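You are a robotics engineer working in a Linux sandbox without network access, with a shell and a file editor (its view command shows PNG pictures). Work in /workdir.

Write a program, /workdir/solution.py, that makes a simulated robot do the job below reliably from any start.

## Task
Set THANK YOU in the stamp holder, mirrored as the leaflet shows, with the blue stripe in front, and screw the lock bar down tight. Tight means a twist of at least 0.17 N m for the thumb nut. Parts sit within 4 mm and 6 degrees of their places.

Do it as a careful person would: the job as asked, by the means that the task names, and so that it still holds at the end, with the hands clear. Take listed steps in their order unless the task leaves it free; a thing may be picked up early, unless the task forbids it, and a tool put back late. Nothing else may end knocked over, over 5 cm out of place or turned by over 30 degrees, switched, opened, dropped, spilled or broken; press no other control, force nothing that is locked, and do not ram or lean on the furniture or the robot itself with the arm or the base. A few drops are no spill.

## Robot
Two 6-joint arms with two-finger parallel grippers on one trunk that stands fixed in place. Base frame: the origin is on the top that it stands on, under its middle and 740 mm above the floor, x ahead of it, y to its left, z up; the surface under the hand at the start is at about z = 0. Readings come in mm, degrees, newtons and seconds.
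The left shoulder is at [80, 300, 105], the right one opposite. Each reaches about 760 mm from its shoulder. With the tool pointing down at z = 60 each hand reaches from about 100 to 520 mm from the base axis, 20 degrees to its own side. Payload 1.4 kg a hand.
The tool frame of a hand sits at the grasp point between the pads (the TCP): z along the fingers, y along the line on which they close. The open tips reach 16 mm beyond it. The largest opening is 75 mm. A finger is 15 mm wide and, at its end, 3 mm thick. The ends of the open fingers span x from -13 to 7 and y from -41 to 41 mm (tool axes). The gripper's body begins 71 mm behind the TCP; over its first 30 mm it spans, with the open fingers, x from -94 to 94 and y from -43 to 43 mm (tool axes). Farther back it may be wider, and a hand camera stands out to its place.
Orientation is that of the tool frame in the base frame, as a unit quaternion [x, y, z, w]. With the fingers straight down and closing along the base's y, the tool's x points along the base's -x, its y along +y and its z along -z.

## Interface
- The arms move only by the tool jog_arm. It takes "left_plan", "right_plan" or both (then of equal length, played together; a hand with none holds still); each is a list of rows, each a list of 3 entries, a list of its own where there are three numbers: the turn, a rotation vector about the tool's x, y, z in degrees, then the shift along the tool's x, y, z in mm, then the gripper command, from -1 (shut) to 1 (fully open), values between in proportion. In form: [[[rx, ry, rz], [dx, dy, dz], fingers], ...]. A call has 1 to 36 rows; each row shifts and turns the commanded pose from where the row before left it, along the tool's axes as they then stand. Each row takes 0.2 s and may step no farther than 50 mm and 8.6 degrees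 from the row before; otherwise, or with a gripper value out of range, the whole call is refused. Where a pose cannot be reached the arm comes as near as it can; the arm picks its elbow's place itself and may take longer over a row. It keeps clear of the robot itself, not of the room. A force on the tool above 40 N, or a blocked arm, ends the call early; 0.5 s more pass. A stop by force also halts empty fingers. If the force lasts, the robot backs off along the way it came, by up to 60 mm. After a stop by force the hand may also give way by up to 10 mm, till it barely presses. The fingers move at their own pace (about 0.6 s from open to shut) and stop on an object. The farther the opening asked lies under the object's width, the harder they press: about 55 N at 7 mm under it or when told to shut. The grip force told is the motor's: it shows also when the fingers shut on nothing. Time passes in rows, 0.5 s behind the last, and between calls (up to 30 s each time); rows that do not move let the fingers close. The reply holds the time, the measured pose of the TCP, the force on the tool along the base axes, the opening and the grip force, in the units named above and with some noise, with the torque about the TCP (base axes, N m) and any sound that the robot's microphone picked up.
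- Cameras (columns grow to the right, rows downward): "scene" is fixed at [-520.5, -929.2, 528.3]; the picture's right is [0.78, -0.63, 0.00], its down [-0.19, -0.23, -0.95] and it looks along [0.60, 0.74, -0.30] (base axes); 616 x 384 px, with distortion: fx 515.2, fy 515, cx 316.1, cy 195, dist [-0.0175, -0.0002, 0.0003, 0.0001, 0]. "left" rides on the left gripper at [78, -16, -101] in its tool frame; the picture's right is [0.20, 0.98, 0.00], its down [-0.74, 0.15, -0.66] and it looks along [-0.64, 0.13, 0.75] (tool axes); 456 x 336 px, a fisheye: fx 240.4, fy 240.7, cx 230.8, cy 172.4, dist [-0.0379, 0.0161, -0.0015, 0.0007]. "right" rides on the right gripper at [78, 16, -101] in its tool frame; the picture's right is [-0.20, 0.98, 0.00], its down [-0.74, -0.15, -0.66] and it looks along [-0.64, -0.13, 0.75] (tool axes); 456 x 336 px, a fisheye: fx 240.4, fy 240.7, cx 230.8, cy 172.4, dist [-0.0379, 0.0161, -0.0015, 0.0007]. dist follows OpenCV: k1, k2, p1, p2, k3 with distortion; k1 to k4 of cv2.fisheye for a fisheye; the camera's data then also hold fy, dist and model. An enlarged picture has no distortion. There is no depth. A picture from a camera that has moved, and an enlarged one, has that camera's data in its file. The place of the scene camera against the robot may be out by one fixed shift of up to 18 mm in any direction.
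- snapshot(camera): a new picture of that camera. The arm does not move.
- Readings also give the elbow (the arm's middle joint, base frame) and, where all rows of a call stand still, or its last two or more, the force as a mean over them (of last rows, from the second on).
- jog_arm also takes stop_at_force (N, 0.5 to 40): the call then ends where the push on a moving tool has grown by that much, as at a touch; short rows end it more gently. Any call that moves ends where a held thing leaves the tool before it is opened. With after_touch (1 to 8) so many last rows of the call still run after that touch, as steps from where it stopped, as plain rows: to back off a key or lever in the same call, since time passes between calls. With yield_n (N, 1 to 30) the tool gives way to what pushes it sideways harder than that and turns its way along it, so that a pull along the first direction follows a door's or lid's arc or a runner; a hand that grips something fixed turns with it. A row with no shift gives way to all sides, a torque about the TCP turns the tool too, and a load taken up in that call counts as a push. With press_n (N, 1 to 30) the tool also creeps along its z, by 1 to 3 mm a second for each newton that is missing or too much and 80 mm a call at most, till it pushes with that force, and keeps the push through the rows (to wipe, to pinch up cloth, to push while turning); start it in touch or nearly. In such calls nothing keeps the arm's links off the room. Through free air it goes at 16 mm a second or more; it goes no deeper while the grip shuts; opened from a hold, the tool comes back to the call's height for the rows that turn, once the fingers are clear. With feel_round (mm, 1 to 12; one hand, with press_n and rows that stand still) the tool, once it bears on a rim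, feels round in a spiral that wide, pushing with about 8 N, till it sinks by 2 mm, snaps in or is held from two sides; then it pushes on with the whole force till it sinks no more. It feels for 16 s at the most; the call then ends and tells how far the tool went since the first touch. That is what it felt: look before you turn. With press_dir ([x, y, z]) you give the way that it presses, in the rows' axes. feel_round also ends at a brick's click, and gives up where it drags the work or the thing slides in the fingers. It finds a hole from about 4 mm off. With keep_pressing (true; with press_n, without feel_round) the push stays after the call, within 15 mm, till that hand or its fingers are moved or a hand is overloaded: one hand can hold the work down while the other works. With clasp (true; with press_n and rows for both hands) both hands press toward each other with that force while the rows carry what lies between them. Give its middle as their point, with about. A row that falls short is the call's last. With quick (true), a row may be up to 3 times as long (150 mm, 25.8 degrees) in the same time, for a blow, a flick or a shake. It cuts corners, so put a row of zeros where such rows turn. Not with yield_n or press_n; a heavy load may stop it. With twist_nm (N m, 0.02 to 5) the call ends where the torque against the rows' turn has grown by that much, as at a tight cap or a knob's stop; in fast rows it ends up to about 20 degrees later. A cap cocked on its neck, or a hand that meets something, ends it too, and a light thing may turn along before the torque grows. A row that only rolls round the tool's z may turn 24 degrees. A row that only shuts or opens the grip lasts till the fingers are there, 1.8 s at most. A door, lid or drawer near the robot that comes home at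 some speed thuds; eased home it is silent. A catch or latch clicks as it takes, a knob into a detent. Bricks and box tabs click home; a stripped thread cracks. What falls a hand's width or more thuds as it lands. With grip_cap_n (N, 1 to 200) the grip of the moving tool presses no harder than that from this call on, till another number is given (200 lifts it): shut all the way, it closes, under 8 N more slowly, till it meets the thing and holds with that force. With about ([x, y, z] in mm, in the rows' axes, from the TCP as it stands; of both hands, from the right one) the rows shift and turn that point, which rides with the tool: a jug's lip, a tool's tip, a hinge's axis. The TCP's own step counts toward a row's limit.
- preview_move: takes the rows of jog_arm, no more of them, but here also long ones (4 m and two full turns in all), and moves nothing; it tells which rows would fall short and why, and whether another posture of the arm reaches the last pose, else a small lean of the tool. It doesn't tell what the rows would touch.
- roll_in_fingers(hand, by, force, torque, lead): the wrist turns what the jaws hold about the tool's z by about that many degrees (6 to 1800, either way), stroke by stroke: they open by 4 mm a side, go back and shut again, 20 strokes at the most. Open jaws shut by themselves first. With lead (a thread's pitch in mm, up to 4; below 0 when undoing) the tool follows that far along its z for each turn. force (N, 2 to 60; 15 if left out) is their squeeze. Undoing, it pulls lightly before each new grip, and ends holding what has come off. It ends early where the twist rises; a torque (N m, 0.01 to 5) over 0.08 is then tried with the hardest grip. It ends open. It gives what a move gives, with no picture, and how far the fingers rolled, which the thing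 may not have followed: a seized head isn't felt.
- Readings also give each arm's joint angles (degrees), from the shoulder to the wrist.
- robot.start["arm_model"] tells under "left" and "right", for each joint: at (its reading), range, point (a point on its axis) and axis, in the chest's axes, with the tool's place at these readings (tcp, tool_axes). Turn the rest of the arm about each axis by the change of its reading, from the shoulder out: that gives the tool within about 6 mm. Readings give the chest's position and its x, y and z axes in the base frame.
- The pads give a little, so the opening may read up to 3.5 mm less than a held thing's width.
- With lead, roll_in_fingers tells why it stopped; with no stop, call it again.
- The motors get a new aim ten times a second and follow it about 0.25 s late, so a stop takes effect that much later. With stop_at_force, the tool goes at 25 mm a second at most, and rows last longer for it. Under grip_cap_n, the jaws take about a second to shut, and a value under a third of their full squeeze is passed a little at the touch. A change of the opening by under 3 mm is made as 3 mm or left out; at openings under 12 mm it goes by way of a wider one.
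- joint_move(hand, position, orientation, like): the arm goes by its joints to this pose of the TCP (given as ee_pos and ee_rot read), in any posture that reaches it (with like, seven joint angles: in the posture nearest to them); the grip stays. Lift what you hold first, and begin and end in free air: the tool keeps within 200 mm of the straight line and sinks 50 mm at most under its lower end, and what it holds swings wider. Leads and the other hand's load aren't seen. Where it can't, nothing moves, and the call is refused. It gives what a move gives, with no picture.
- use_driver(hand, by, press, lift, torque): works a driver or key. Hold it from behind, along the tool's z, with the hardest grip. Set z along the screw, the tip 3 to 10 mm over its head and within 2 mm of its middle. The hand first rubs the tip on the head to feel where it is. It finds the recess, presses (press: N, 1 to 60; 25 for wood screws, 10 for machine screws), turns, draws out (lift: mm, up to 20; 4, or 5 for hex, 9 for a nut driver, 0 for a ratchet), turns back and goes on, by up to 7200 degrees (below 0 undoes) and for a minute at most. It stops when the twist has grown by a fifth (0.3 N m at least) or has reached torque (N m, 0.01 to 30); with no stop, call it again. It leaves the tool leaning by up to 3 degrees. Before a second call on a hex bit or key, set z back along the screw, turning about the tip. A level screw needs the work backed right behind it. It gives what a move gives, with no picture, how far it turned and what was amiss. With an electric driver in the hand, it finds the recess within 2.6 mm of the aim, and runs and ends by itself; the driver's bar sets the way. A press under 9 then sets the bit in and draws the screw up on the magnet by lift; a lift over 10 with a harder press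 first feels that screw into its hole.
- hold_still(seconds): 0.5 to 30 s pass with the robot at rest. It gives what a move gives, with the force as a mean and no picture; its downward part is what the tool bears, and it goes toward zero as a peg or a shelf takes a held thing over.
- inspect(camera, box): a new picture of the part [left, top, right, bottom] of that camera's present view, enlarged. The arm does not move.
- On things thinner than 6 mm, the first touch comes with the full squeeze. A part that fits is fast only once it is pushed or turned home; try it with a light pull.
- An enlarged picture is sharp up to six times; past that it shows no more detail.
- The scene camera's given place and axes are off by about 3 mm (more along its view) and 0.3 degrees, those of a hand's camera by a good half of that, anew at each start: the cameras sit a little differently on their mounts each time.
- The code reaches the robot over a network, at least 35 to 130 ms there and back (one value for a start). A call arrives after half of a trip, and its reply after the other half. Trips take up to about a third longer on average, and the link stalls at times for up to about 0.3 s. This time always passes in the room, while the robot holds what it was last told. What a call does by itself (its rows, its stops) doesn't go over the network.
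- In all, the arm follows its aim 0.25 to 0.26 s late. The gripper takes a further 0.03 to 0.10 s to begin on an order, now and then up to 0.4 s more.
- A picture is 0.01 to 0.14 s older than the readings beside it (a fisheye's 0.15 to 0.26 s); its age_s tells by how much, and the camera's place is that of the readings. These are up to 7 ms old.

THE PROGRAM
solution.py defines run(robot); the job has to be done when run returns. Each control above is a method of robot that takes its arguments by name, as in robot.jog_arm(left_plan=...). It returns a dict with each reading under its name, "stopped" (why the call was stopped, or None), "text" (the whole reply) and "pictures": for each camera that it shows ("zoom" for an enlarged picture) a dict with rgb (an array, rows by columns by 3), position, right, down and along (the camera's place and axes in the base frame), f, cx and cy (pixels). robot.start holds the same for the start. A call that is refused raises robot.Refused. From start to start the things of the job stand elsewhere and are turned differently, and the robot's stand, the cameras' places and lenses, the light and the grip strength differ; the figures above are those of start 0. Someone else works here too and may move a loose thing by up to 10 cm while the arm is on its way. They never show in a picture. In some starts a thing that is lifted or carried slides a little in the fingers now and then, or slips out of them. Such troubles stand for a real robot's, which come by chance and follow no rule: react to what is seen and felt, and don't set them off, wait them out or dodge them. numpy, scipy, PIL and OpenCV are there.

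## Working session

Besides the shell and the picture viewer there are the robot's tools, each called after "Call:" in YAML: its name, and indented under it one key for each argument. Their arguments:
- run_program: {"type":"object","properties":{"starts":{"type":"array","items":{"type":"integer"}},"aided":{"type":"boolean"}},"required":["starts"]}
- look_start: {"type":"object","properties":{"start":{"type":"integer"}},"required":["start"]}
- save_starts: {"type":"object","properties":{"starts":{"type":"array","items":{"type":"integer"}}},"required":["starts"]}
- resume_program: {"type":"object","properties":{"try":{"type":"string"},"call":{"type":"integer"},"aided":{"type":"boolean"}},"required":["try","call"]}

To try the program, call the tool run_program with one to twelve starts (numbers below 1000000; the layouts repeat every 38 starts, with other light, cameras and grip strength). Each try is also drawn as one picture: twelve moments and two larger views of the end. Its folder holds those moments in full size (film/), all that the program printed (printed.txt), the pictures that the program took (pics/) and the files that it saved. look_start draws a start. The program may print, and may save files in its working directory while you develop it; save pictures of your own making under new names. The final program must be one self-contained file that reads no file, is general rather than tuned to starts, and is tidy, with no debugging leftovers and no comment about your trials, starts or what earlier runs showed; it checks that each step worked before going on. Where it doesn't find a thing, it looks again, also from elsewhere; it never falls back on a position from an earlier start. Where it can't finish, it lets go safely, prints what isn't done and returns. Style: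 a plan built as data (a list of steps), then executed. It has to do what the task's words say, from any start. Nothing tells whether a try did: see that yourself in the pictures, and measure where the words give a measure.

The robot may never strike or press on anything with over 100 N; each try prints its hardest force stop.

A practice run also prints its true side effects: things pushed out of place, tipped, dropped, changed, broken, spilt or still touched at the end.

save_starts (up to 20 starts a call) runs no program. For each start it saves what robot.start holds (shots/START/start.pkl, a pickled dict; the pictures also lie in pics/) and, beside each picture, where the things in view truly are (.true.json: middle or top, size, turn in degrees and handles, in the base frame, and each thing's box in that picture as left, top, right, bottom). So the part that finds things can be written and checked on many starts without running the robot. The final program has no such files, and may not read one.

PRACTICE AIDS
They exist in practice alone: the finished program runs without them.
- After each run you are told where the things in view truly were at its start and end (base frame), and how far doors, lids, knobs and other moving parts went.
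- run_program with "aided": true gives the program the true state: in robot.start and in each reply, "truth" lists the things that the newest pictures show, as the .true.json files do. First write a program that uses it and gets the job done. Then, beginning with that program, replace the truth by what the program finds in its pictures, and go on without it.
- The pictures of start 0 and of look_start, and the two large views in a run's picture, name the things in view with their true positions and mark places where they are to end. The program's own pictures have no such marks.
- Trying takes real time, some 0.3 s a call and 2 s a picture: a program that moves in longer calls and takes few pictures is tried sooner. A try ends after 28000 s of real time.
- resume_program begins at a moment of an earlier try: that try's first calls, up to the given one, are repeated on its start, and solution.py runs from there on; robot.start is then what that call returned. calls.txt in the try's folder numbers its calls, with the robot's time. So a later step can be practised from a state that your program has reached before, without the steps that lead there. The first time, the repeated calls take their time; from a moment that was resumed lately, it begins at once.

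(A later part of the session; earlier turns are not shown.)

```bash
cd /workdir && ls dev dev/parts && wc -l dev/parts/*.py && cat solution.py
```

```text
dev:
__pycache__
ba0.py
barlog.py
blocks.pkl
body2.pkl
bodyfit.py
bodyfit2.py
bodyfit3.py
bodyfit4.py
bodyfit5.py
bodyfit6.py
build.py
cal1.pkl
cal1.py
cal2.py
cal3.pkl
cal3.py
cal4.py
close.pkl
d0.py
d1.py
d2.py
d3.py
d4.py
d5.py
d6.py
d7.py
d8.py
d9.py
e1.py
e2.py
e3.py
e4.py
e5.py
e6.py
ed.py
ex.py
exp.py
hard.py
hooks.py
inslog.py
kin.py
leads.py
lg.py
logw.py
offl.py
parts
parts_030
parts_033
pics.py
plot.py
prog.py
prog033.py
rep.py
replay.py
sheet.py
sol_026.py
t1.py
t2.py
tracer.py
vis.py
x_body.py
x_drop.py
x_probe.py

dev/parts:
10_geometry.py
20_view.py
30_shapes.py
40_find.py
50_calibration.py
60_arm.py
70_table.py
75_plan.py
80_look.py
85_job.py
90_run.py
   177 dev/parts/10_geometry.py
   236 dev/parts/20_view.py
   183 dev/parts/30_shapes.py
   182 dev/parts/40_find.py
    85 dev/parts/50_calibration.py
   244 dev/parts/60_arm.py
   111 dev/parts/70_table.py
   179 dev/parts/75_plan.py
   199 dev/parts/80_look.py
   535 dev/parts/85_job.py
    52 dev/parts/90_run.py
  2183 total
import sys; sys.path.insert(0,'/workdir/dev')
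import prog, tracer, x_body
run=tracer.traced(prog,x_body.script)
```

```bash
cd /workdir && cat dev/hooks.py dev/tracer.py dev/build.py
```

```text
import numpy as np, functools
def install(P,R):
    J={}
    def wrap(cls,name,before=None,after=None):
        f=getattr(cls,name)
        def g(*a,**k):
            if before: before(*a,**k)
            r=f(*a,**k)
            if after: after(r,*a,**k)
            return r
        setattr(cls,name,g)
    say=lambda *a:print('%4d %4.0f'%(R.n,R.clock),*a)
    xyy=lambda p:'(%.0f %.0f %.0f)'%(p[0,3],p[1,3],P.yaw_of(p))
    wrap(P.Job,'__init__',None,lambda r,j,*a:J.update(j=j))
    co=P.carry_out
    def carry_out(job,title,*a):
        say('=====',title); return co(job,title,*a)
    P.carry_out=carry_out
    def tr(name):
        H=[t for t in R.truth if 'holder' in t['name']]
        if not H: return ''
        H=P.flat(*H[0]['centre'][:2],H[0]['yaw'])@P.shift(y=3.5); o=[]
        for t in R.truth:
            if 'yaw' not in t or 'centre' not in t: continue
            n=t['name'].replace('letter ','').replace(' block','').replace('lock ','').replace('thumb ','')
            p=P.inv(H)@P.flat(*t['centre'][:2],t['yaw'],t['centre'][2])
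            if n.lower()==name.lower() and abs(p[0,3])<100 and abs(p[1,3])<60: o.append('%s[%.0f %.0f %.0f y%.0f t%.0f]'%(n,*p[:3,3],P.yaw_of(p),t['tilt']))
        return 'TRUE '+' '.join(o)
    J['tr']=tr
    def surveyed(r,j): say('holder',xyy(j.holder),' '.join('%s%s%.1f'%(t.shape.name,xyy(t.place),t.weight) for t in j.table.loose),'pics',R.pics)
    wrap(P.Job,'survey',None,surveyed)
    def planned(m,pl,thing,*a):
        g=m.grasp; t=g.pose@P.tool_down(0,0,0,0)
        say('move',thing.shape.name,g.arm.name,'turn %.0f lean %.0f'%(P.yaw_of(t),P.tilt_of(t)*np.sign(np.cos(np.radians(P.yaw_of(t)))*g.pose[0,2]+np.sin(np.radians(P.yaw_of(t)))*g.pose[1,2]+1e-9)),xyy(m.source),'->',xyy(m.target),'effort %.1f'%m.effort,'last' if m.last else 'DETOUR')
    wrap(P.Planner,'next_move',None,planned); wrap(P.Planner,'aside',None,planned)
    wrap(P.Job,'approach',None,lambda r,j,t,m:r or say('NOT THERE',t.shape.name))
    wrap(P.Job,'take',None,lambda r,j,s,m:say(' took w%.1f'%j.arm.width,P.to_vector(m.grasp.pose@j.load.held)))
    fs=P.fit_shape
    def fit_shape(view,shape,guess,*a,**k):
        s=fs(view,shape,guess,*a,**k); J['fit']=(s,P.to_vector(P.inv(guess)@s.pose)); return s
    P.fit_shape=fit_shape
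    last=lambda:'%.2f %.2f s%.1f %s'%(J['fit'][0].score,J['fit'][0].shown,J['fit'][0].surprise,J['fit'][1])
    wrap(P.Load,'look',None,lambda r,l:say('  load',last(),P.to_vector(P.inv(l.taken)@l.held)))
    wrap(P.Eyes,'see_holder',None,lambda r,*a,**k:say('  holder',last()))
    wrap(P.Eyes,'find_holder',None,lambda r,e,a,*b:r and say('  find_holder',a.name,last(),xyy(e.calibration.holder)))
    wrap(P.Eyes,'measure',None,lambda r,*a,**k:say('  measure',last()))
    def eased(r,arm,*a,**k):
        j=J['j']
        if j.load: say('  at',P.to_vector(P.inv(j.holder)@j.load.place) if P.apart(j.holder,j.load.place)<100 else j.load.place[:3,3])
    wrap(P.Arm,'ease',None,eased)
    wrap(P.Eyes,'see_blocks',None,lambda r,e,a,bs,*c:say(' blocks',' '.join('%s %.1f%s %s'%(b.shape.name,b.place[0,3],'' if b in r else ' UNSEEN',tr(b.shape.name)[5:]) for b in bs)))
    wrap(P.Job,'press_bar',None,lambda r,j:say(' pressed',tr('bar')))
    wrap(P.Job,'rub',None,lambda r,j,*a:say('  rubbed tcp z %.1f'%j.arm.tool[2,3],tr(j.load.shape.name if j.load else 'bar')))
    wrap(P.Eyes,'see_part',None,lambda r,e,a,s,*b:say('  part',type(s).__name__,last(),r,tr('nut')))
    wrap(P.Arm,'passable',None,lambda r,a,p:r==len(p) or say('  blocked',r,len(p)))
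    wrap(P.Job,'best_stroke',None,lambda r,*a:say(' stroke',r[0].name,r[1:]))
    wrap(P.Job,'twist',None,lambda r,j,a,n,*b:say('  twist tz %.2f z %.1f to %d'%(r,n.place[2,3],b[1])))
    wrap(P.Job,'recover',lambda j:say('RECOVER'))
    R.J=J
    return J
"""dev wrapper: runs prog.run with a trace in out.txt, a picture-free log.pkl"""
import sys,pickle,re,time,contextlib,traceback,functools,resource
import numpy as np, cv2
cv2.setNumThreads(1)
np.set_printoptions(precision=1,suppress=True,linewidth=200)
class Log:
    def __init__(s,robot):
        s.r=robot; s.start=robot.start; s.Refused=robot.Refused; s.log=[]; s.n=0; s.clock=0; s.pics=0; s.truth=[]; s.f=open('log.pkl','wb'); s.add('start',{},robot.start)
    def add(s,n,k,r):
        r=dict(r)
        if r.get('pictures'): r['pictures']={c:dict(p,rgb=cv2.imencode('.jpg',p['rgb'],[1,97,cv2.IMWRITE_JPEG_SAMPLING_FACTOR,cv2.IMWRITE_JPEG_SAMPLING_FACTOR_444])[1]) for c,p in r['pictures'].items()}
        pickle.dump((n,k,r,None),s.f); s.f.flush()
    def __getattr__(s,n):
        def f(**k):
            try: r=getattr(s.r,n)(**k)
            except s.Refused as e: print('   REFUSED',n,e); raise
            s.n+=1; s.add(n,k,r); s.clock=r.get('clock',s.clock)
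            if n in('snapshot','inspect'): s.pics+=1; s.truth=r.get('truth') or []
            elif n!='preview_move':
                odd=[l for l in r['text'].split('\n') if l.strip() and not re.match(r'(stops so far|clock|left_|right_|chest|left joints allow|right joints allow)',l) and not re.match(r'(done|ran|moved)\b[^;:]*$',l)]
                if odd: print('   #%d %s:'%(s.n,n),' | '.join(odd)[:300])
            return r
        return f
def traced(P,script=None):
    def run(robot):
        out=sys.stdout
        with open('out.txt','w',buffering=1) as f, contextlib.redirect_stdout(f):
            R=Log(robot); import hooks; hooks.install(P,R)
            try: (script or P.run)(R)
            except Exception: traceback.print_exc(file=f); print('CRASH',file=out)
            print('END clock %.0f calls %d pics %d cpu %.0f mem %d'%(R.clock,R.n,R.pics,time.process_time(),resource.getrusage(0).ru_maxrss//1000))
        print(open('out.txt').read().strip().split('\n')[-2][:100])
    return run
import glob
src='\n\n'.join(open(f).read().strip('\n')+'\n' for f in sorted(glob.glob('/workdir/dev/parts/*.py')))
open('/workdir/dev/prog.py','w').write(src)
compile(src,'prog.py','exec')
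```

```bash
cd /workdir/dev/parts && cat 10_geometry.py 20_view.py
```

```text
"""Set THANK YOU in the stamp holder and screw the lock bar down.

Lengths are in mm and angles in degrees; a pose is a 4 x 4 matrix.
"""
import contextlib
import functools
import itertools
import re
from dataclasses import dataclass

import cv2
import numpy as np
from scipy import ndimage
from scipy.linalg import block_diag
from scipy.spatial.transform import Rotation


class Trouble(Exception):
    """A step did not work."""


# ---------------------------------------------------------------- geometry

def rot_x(angle):
    c, s = np.cos(np.radians(angle)), np.sin(np.radians(angle))
    return np.array([[1, 0, 0], [0, c, -s], [0, s, c]])


def rot_y(angle):
    c, s = np.cos(np.radians(angle)), np.sin(np.radians(angle))
    return np.array([[c, 0, s], [0, 1, 0], [-s, 0, c]])


def rot_z(angle):
    c, s = np.cos(np.radians(angle)), np.sin(np.radians(angle))
    return np.array([[c, -s, 0], [s, c, 0], [0, 0, 1]])


def pose(rotation=None, position=(0, 0, 0)):
    result = np.eye(4)
    if rotation is not None:
        result[:3, :3] = rotation
    result[:3, 3] = position
    return result


def shift(x=0.0, y=0.0, z=0.0):
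    return pose(None, (x, y, z))


def flat(x, y, yaw, z=0.0):
    return pose(rot_z(yaw), (x, y, z))


def inv(a):
    return pose(a[:3, :3].T, -a[:3, :3].T @ a[:3, 3])


def apply(a, points):
    return np.asarray(points, float) @ a[:3, :3].T + a[:3, 3]


def from_vector(v):
    """Pose from a rotation vector followed by a shift."""
    return pose(cv2.Rodrigues(np.radians(np.array(v[:3], float)))[0], v[3:6])


def to_vector(a):
    return np.r_[np.degrees(Rotation.from_matrix(a[:3, :3]).as_rotvec()), a[:3, 3]]


def blend(a, b, share):
    turn = to_vector(inv(a) @ b)[:3] * share
    return pose(a[:3, :3] @ from_vector(np.r_[turn, 0, 0, 0])[:3, :3], a[:3, 3] + share * (b[:3, 3] - a[:3, 3]))


def yaw_of(a):
    return np.degrees(np.arctan2(a[1, 0] - a[0, 1], a[0, 0] + a[1, 1]))


def tilt_of(a):
    return np.degrees(np.arccos(np.clip(a[2, 2], -1, 1)))


def wrap(angle, period=360.0):
    return (angle + period / 2) % period - period / 2


def norm(v, axis=None):
    return np.linalg.norm(v, axis=axis)


def apart(a, b):
    """Distance of two poses along the table."""
    return norm(a[:2, 3] - b[:2, 3])


def corners(low, high):
    return np.array(list(itertools.product(*zip(low, high))), float)


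def jacobian(function, x, step=1e-3):
    value = function(x)
    return value, np.array([(function(x + step * unit) - value) / step for unit in np.eye(len(x))]).T


# -------------------------------------------------------------- kinematics

SIDES = {"left": 1, "right": -1}
UPPER_ARM, FOREARM, FOREARM_BEND, WRIST = 264.0, 252.24, 13.76, 74.0
TOOL = np.array([44.0, 0.0, 166.4])
SHOULDER = np.array([20.0, 0.0, 105.0])
JOINT_LOW = np.array([-148, -88, 2, -88, 2, -118.0])
JOINT_HIGH = np.array([173, 118, 175, 88, 178, 118.0])


def arm_foot(side):
    return np.array([60.0, 300.0 * side, 0.0])


def forward(side, q):
    swing, pitch = rot_z(-side * q[0]), rot_y(q[1] + q[2] + q[3])
    wrist = (SHOULDER + UPPER_ARM * rot_y(q[1])[:, 2] + FOREARM * rot_y(q[1] + q[2] - FOREARM_BEND)[:, 2]
             + WRIST * pitch[:, 2])
    rotation = swing @ pitch @ rot_x(-side * (q[4] - 90)) @ rot_z(-side * q[5])
    return pose(rotation, arm_foot(side) + swing @ wrist + rotation @ TOOL)


def inverse(side, tool):
    """Joint angles for a tool pose, or None beyond the arm's length."""
    wrist = tool[:3, 3] - tool[:3, :3] @ TOOL - arm_foot(side)
    swing = np.degrees(np.arctan2(wrist[1], wrist[0]))
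    m = rot_z(-swing) @ tool[:3, :3]
    sideways = -np.degrees(np.arcsin(np.clip(m[1, 2], -1, 1)))
    pitch = np.degrees(np.arctan2(m[0, 2], m[2, 2])) % 360
    roll = np.degrees(np.arctan2(m[1, 0], m[1, 1]))
    x, _, z = rot_z(-swing) @ wrist - SHOULDER - WRIST * rot_y(pitch)[:, 2]
    cosine = (x * x + z * z - UPPER_ARM ** 2 - FOREARM ** 2) / (2 * UPPER_ARM * FOREARM)
    if abs(cosine) > 1:
        return None
    bend = np.arccos(cosine)
    shoulder = np.degrees(np.arctan2(x, z) - np.arctan2(FOREARM * np.sin(bend), UPPER_ARM + FOREARM * cosine))
    elbow = np.degrees(bend) + FOREARM_BEND
    return np.array([-side * swing, shoulder, elbow, pitch - shoulder - elbow, 90 - side * sideways, -side * roll])


def joint_room(q):
    """How far the joint nearest to its end is from it."""
    return -99.0 if q is None else min((q - JOINT_LOW).min(), (JOINT_HIGH - q).min())


# Balls (middle and radius) round the left hand and its camera, in the tool's axes.
HAND_BALLS = np.array([(-4, 0, 4, 15), (-6, 0, -40, 26), (-38, 0, -85, 44), (-63, 0, -81, 46), (-6, 35, -82, 14),
                       (0, -37, -76, 7), (90, -20, -122, 12), (78, -17, -109, 16)])
WRIST_RADIUS, ARM_RADIUS = 56, 42
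# Rods (both ends and radius) round the left half of the trunk: the camera's pole, foot and head, and an arm's base.
TRUNK_RODS = np.array([(17, 0, 59, -145, 0, 460, 19), (-1, 0, 0, -1, 0, 39, 46), (-39, 0, 434, -39, 68, 434, 24),
                       (60, 300, 0, 60, 300, 92, 42), (60, 229, 34, 60, 371, 34, 40)])


def gap_to_robot(side, q):
    """About how far a hand is from where the robot will not let it go: the trunk and its own upper arm."""
    tool, swing = forward(side, q), rot_z(-side * q[0])
    shoulder = arm_foot(side) + swing @ SHOULDER
    elbow = shoulder + UPPER_ARM * swing @ rot_y(q[1])[:, 2]
    wrist = elbow + FOREARM * swing @ rot_y(q[1] + q[2] - FOREARM_BEND)[:, 2]
    balls = np.vstack([apply(tool, HAND_BALLS[:, :3] * (1, side, 1)), wrist])
    balls[:, 2] = np.maximum(balls[:, 2], 35)
    rods = np.vstack([TRUNK_RODS, TRUNK_RODS * (1, -1, 1, 1, -1, 1, 1), np.r_[shoulder, elbow, ARM_RADIUS]])
    offsets, runs = balls[:, None] - rods[:, :3], rods[:, 3:6] - rods[:, :3]
    along = np.clip((offsets * runs).sum(2) / (runs * runs).sum(1), 0, 1)
    return (norm(offsets - along[..., None] * runs, 2) - rods[:, 6] - np.r_[HAND_BALLS[:, 3], WRIST_RADIUS][:, None]).min()


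def tool_down(x, y, z, yaw, lean=0.0):
    """Fingers down, the camera looking along yaw; lean tips the fingers that way."""
    return pose(rot_z(yaw) @ rot_y(180 - lean), (x, y, z))
# ---------------------------------------------------------------- pictures

# A finger along the tool's z: where, its edges in x, and its thickness.
FINGER = [(16, -7, 6, 3), (-10, -19, 8, 8), (-30, -29, 10, 15), (-50, -45, 13, 24), (-72, -94, 18, 34)]
PALM = corners((-94, -47, -100), (16, 47, -68))


def camera_pose(picture):
    axes = np.array([picture["right"], picture["down"], picture["along"]]).T
    return pose(Rotation.from_matrix(axes).as_matrix(), picture["position"])


def project(picture, points):
    """Pixels of points given in the camera's axes."""
    centre = picture["cx"], picture["cy"]
    if picture.get("model") != "fisheye":
        return points[..., :2] / np.maximum(points[..., 2:], 1e-3) * picture["f"] + centre
    radius = np.maximum(norm(points[..., :2], -1), 1e-9)
    angle = np.arctan2(radius, points[..., 2])
    angle = angle * (1 + sum(k * angle ** (2 * i + 2) for i, k in enumerate(picture["dist"])))
    return points[..., :2] * (angle / radius)[..., None] * (picture["f"], picture["fy"]) + centre


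def sample(image, pixels, smooth=cv2.INTER_LINEAR):
    grid = pixels.reshape(-1, pixels.shape[-2], 2).astype(np.float32)
    values = cv2.remap(image, grid, None, smooth, borderMode=cv2.BORDER_REPLICATE)
    return values.reshape(pixels.shape[:-1] + image.shape[2:])


class View:
    """A picture of a hand's camera; camera() gives the best known pose that it was taken from."""

    def __init__(self, picture, camera, tool, width):
        self.picture, self.camera, self.tool, self.width = picture, camera, tool, width
        self.f = picture["f"]
        self.size = np.array(picture["rgb"].shape[1::-1])
        self.rgb = cv2.GaussianBlur(picture["rgb"].astype(np.float32), (0, 0), 0.7) + 8
        self.grain = 2.5 * np.median(abs(np.log(self.rgb[2:, :, 1] / self.rgb[:-2, :, 1])))
        self.hand = self.hand_mask(2.5, 2.5)

    def pixels(self, points):
        return project(self.picture, points)

    def fill(self, mask, points):
        """Mark the outline of a convex body given in the camera's axes."""
        outline = np.clip(self.pixels(points), -5000, 5000).round().astype(np.int32)
        cv2.fillConvexPoly(mask, cv2.convexHull(outline), 1)

    def blank(self):
        return np.zeros(self.size[::-1], np.uint8)

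    def hand_mask(self, margin, inward):
        mask = self.blank()
        for side, sections in itertools.product((-1, 1), zip(FINGER, FINGER[1:])):
            self.fill(mask, apply(self.tool, [[x, side * (self.width / 2 + y), z + margin]
                                              for z, back, front, thick in sections
                                              for x in (back - margin, front + margin)
                                              for y in (-inward, thick + margin)]))
        self.fill(mask, apply(self.tool, PALM))
        return mask

    def shows(self, pixels):
        index = np.clip(pixels.round().astype(int), 0, self.size - 1)
        return (pixels > 2).all(-1) & (pixels < self.size - 3).all(-1) & (self.hand[index[..., 1], index[..., 0]] == 0)


class Plan:
    """A square of a level plane as one view shows it, redrawn from straight above."""

    def __init__(self, view, centre, half, z, step):
        self.view, self.z, self.step, self.origin = view, z, step, np.array(centre[:2]) - half
        ticks = np.arange(0, 2 * half, step)
        x, y = np.meshgrid(self.origin[0] + ticks, self.origin[1] + ticks)
        self.points = np.dstack([x, y, np.full_like(x, z)])
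        pixels = view.pixels(apply(inv(view.camera()), self.points))
        self.seen = view.shows(pixels)
        self.log = np.log(sample(view.rgb, pixels))
        self.red, self.green, self.blue = np.moveaxis(self.log, -1, 0)
        self.warmth = self.red - self.blue

    def level(self, image, share=50):
        return np.percentile(image[self.seen], share) if self.seen.any() else 0.0

    def disc(self, radius):
        return cv2.getStructuringElement(cv2.MORPH_ELLIPSE, (2 * round(radius / self.step) + 1,) * 2)

    def blobs(self, mask, least, most):
        """The points of each connected part of a mask whose area lies between these bounds."""
        count, labels, stats, _ = cv2.connectedComponentsWithStats((mask & self.seen).astype(np.uint8))
        return [self.points[labels == k][:, :2] for k in range(1, count)
                if least < stats[k, cv2.CC_STAT_AREA] * self.step ** 2 < most]


def strip_of(points):
    """Pose, length and width of the narrowest rectangle round level points."""
    (x, y), (a, b), angle = cv2.minAreaRect(points.astype(np.float32))
    return flat(x, y, angle if a > b else angle + 90), max(a, b), min(a, b)


# ------------------------------------------------- fitting shapes to edges

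# How the logarithms of red, green and blue change across an edge, going outward; the last entry
# is 1 where the change may have either sign.
PLATE, BLUE, RIM = (2.3, .3, -1.7, 0), (.5, .1, -.5, 0), (.33, .34, .33, 0)
WOOD, BRASS, INK, FOLD = (-1, 0, 1, 0), (-.5, 0, .5, 0), (0, .5, 0, 0), (.33, .34, .33, 1)


def edge_points(points, along, outward, look):
    """One row for each point of an edge: place, direction, outward direction and look."""
    return np.hstack([points] + [np.broadcast_to(part, (len(points), np.shape(part)[-1])) for part in (along, outward, look)])


def straight_edge(a, b, outward, look, step, trim=1.2):
    a, b = np.array(a, float), np.array(b, float)
    length = norm(b - a)
    along = (b - a) / length
    return edge_points(a + np.linspace(trim, length - trim, max(3, int(length / step)))[:, None] * along, along, outward, look)


def box_edges(low, high, eye, outline, fold, steps, chamfer=0.0):
    """The edges of a box that can be seen from eye; its top edges may have a chamfer."""
    ends, edges = np.array([low, high], float), []
    for axis, first, second in itertools.product(range(3), (0, 1), (0, 1)):
        i, j = (axis + 1) % 3, (axis + 2) % 3
        a, faces = ends[0].copy(), np.eye(3)[[i, j]] * [[2 * first - 1], [2 * second - 1]]
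        a[[i, j]] = ends[first, i], ends[second, j]
        run, step = (ends[1] - ends[0]) * np.eye(3)[axis], steps[axis]
        facing = faces @ (eye - a) / norm(eye - a)
        lines = a - faces * (chamfer if faces[:, 2].max() > 0 else 0)
        if facing.min() <= 0 < facing.max():
            a = lines[abs(facing).argmax()]
            edges.append(straight_edge(a, a + run, faces.sum(0), outline, step))
        elif facing.min() > 0.15 and fold:
            edges += [straight_edge(b, b + run, faces.sum(0), fold, 2 * step) for b in lines]
    return edges


def round_edge(centre, radius, outward, look, count):
    angles = np.linspace(0, 2 * np.pi, count, endpoint=False)
    radial = np.c_[np.cos(angles), np.sin(angles), np.zeros(count)]
    return edge_points(centre + radius * radial, np.cross((0, 0, 1), radial), outward * radial, look)


def hidden(points, eye, boxes):
    """Which points have one of the boxes (pose, low corner, high corner) between them and the eye."""
    result = np.zeros(len(points), bool)
    for place, low, high in boxes:
        start = apply(inv(place), points)
        ray = apply(inv(place), eye) - start + 1e-9
        a, b = (low - start) / ray, (high - start) / ray
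        result |= np.maximum(np.minimum(a, b).max(1), 0) < np.minimum(np.maximum(a, b).min(1), 1)
    return result


def search_edges(view, place, edges, reach):
    """Look across each edge point.

    Gives how far off the likeliest edges lie and how clear they are, how a turn and shift of the
    shape would move the point across, and whether it is in view. Offsets count in pixels at the
    depth of the shape's origin.
    """
    local = apply(place, edges[:, :3])
    depth = np.maximum(local[:, 2:], 10)
    stride = np.clip(place[2, 3] / depth, .7, 2.5)
    pixels = view.pixels(local)
    along, outward = (view.pixels(local + .1 * edges[:, k:k + 3] @ place[:3, :3].T) - pixels for k in (3, 6))
    along /= norm(along, 1)[:, None] + 1e-9
    normal = along[:, ::-1] * (1, -1)
    normal *= np.sign((outward * normal).sum(1) + 1e-12)[:, None]
    offsets = np.arange(-2 * reach - 3, 2 * reach + 4) / 2
    grid = pixels[:, None] + offsets[:, None] * (stride * normal)[:, None]
    profile = sum(sample(view.rgb, grid + k * along[:, None], cv2.INTER_CUBIC) for k in (-2, 0, 2)) / 3
    level = ndimage.uniform_filter1d(profile, 25, axis=1, mode="nearest")[:, 2:-2]
    response = np.einsum("nkc,nc->nk", (profile[:, 4:] - profile[:, :-4]) / level, edges[:, 9:12])
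    response = np.where(edges[:, 12:] > 0, abs(response), response)
    free = view.shows(grid[:, 2:-2])
    in_view = free[:, free.shape[1] // 2] & (local[:, 2] > 10)
    before, middle, after = response[:, :-2], response[:, 1:-1], response[:, 2:]
    peaks = np.where((middle >= before) & (middle > after) & free[:, :-2] & free[:, 2:], middle, 0)
    offsets = offsets[3:-3] + np.clip((before - after) / np.minimum(before - 2 * middle + after, -1e-9) / 4, -.5, .5)
    best = np.arange(len(edges))[:, None], np.argsort(-peaks)[:, :4]
    strength = np.maximum(peaks[best] - view.grain, 0) * in_view[:, None]
    slope = np.c_[normal, -(normal * local[:, :2]).sum(1, keepdims=True) / depth] * view.f / depth / stride @ place[:3, :3]
    return offsets[best], strength / (strength + .06), np.c_[np.radians(np.cross(edges[:, :3], slope)), slope], in_view


@dataclass
class Sight:
    """A shape as one view shows it."""
    pose: np.ndarray        # in the camera's axes
    cov: np.ndarray         # of a turn and a shift in the shape's own axes
    score: float            # how well its edges in view were found, from 0 to 1
    shown: float            # share of its edges that are in view
    surprise: float = 0.0


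def fit_once(view, shape, start, guess, reach, prior, covers, random):
    place = start
    scale = view.f / max(guess[2, 3], 50)
    slack = max(.8, shape.rough * scale)
    for pixels, count in zip(np.geomspace(max(reach * scale, 3 * slack), 3 * slack, 4), (64, 32, 12, 1)):
        edges = shape.edges(inv(place)[:3, 3])
        total = len(edges)
        edges = edges[~hidden(apply(place, edges[:, :3]), np.zeros(3), covers)]
        if len(edges) < 10:
            return Sight(guess, np.eye(6), 0.0, 0.0)
        offsets, clarity, slope, in_view = search_edges(view, place, edges, round(pixels))
        squares = (slope[:, :, None] * slope[:, None]).reshape(-1, 36)
        drift = to_vector(inv(guess) @ place)
        tries = random.multivariate_normal(np.zeros(6), np.linalg.inv(
            (in_view @ squares).reshape(6, 6) * 24 / (in_view.sum() + 1) / pixels ** 2 + prior), count)
        tries[0] = 0
        for width in np.geomspace(max(pixels / 5, slack), max(pixels / 15, slack), 6):
            miss = offsets - (tries @ slope.T)[..., None]
            match = clarity * np.exp(-.5 * (miss / width) ** 2)
            miss, match = np.take_along_axis(miss, match.argmax(2)[..., None], 2)[..., 0], match.max(2)
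            info = (match @ squares).reshape(-1, 6, 6) / width ** 2
            pull = (match * miss) @ slope / width ** 2 - (drift + tries) @ prior
            tries += np.linalg.solve(info + prior, pull[..., None])[..., 0]
        best = (match.sum(1) - ((drift + tries) ** 2 @ prior).sum(1)).argmax()
        place = place @ from_vector(tries[best])
    ray = np.r_[0, 0, 0, inv(place)[:3, 3] * shape.depth_error]
    cov = (np.linalg.inv(info[best] / 2 + np.eye(6) * 1e-6) + np.outer(ray, ray)
           + np.diag(np.r_[shape.turn_error, .14, .14, .14] ** 2))
    return Sight(place, cov, match[best].sum() / max(in_view.sum(), 10), in_view.sum() / total)


def fit_shape(view, shape, guess, reach, spread, covers=(), starts=1):
    """Fit a shape, guessed in the camera's axes and up to reach mm off; covers are boxes that may hide it."""
    random = np.random.default_rng(0)
    prior = np.diag(1 / np.array(spread, float) ** 2)
    best = fit_once(view, shape, guess, guess, reach, prior, covers, random)
    for k in range(1, starts):
        start = (guess if k % 2 else best.pose) @ from_vector(random.normal(size=6) * spread / 2)
        best = max(best, fit_once(view, shape, start, guess, reach, prior, covers, random), key=lambda s: s.score * s.shown)
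    return best
```

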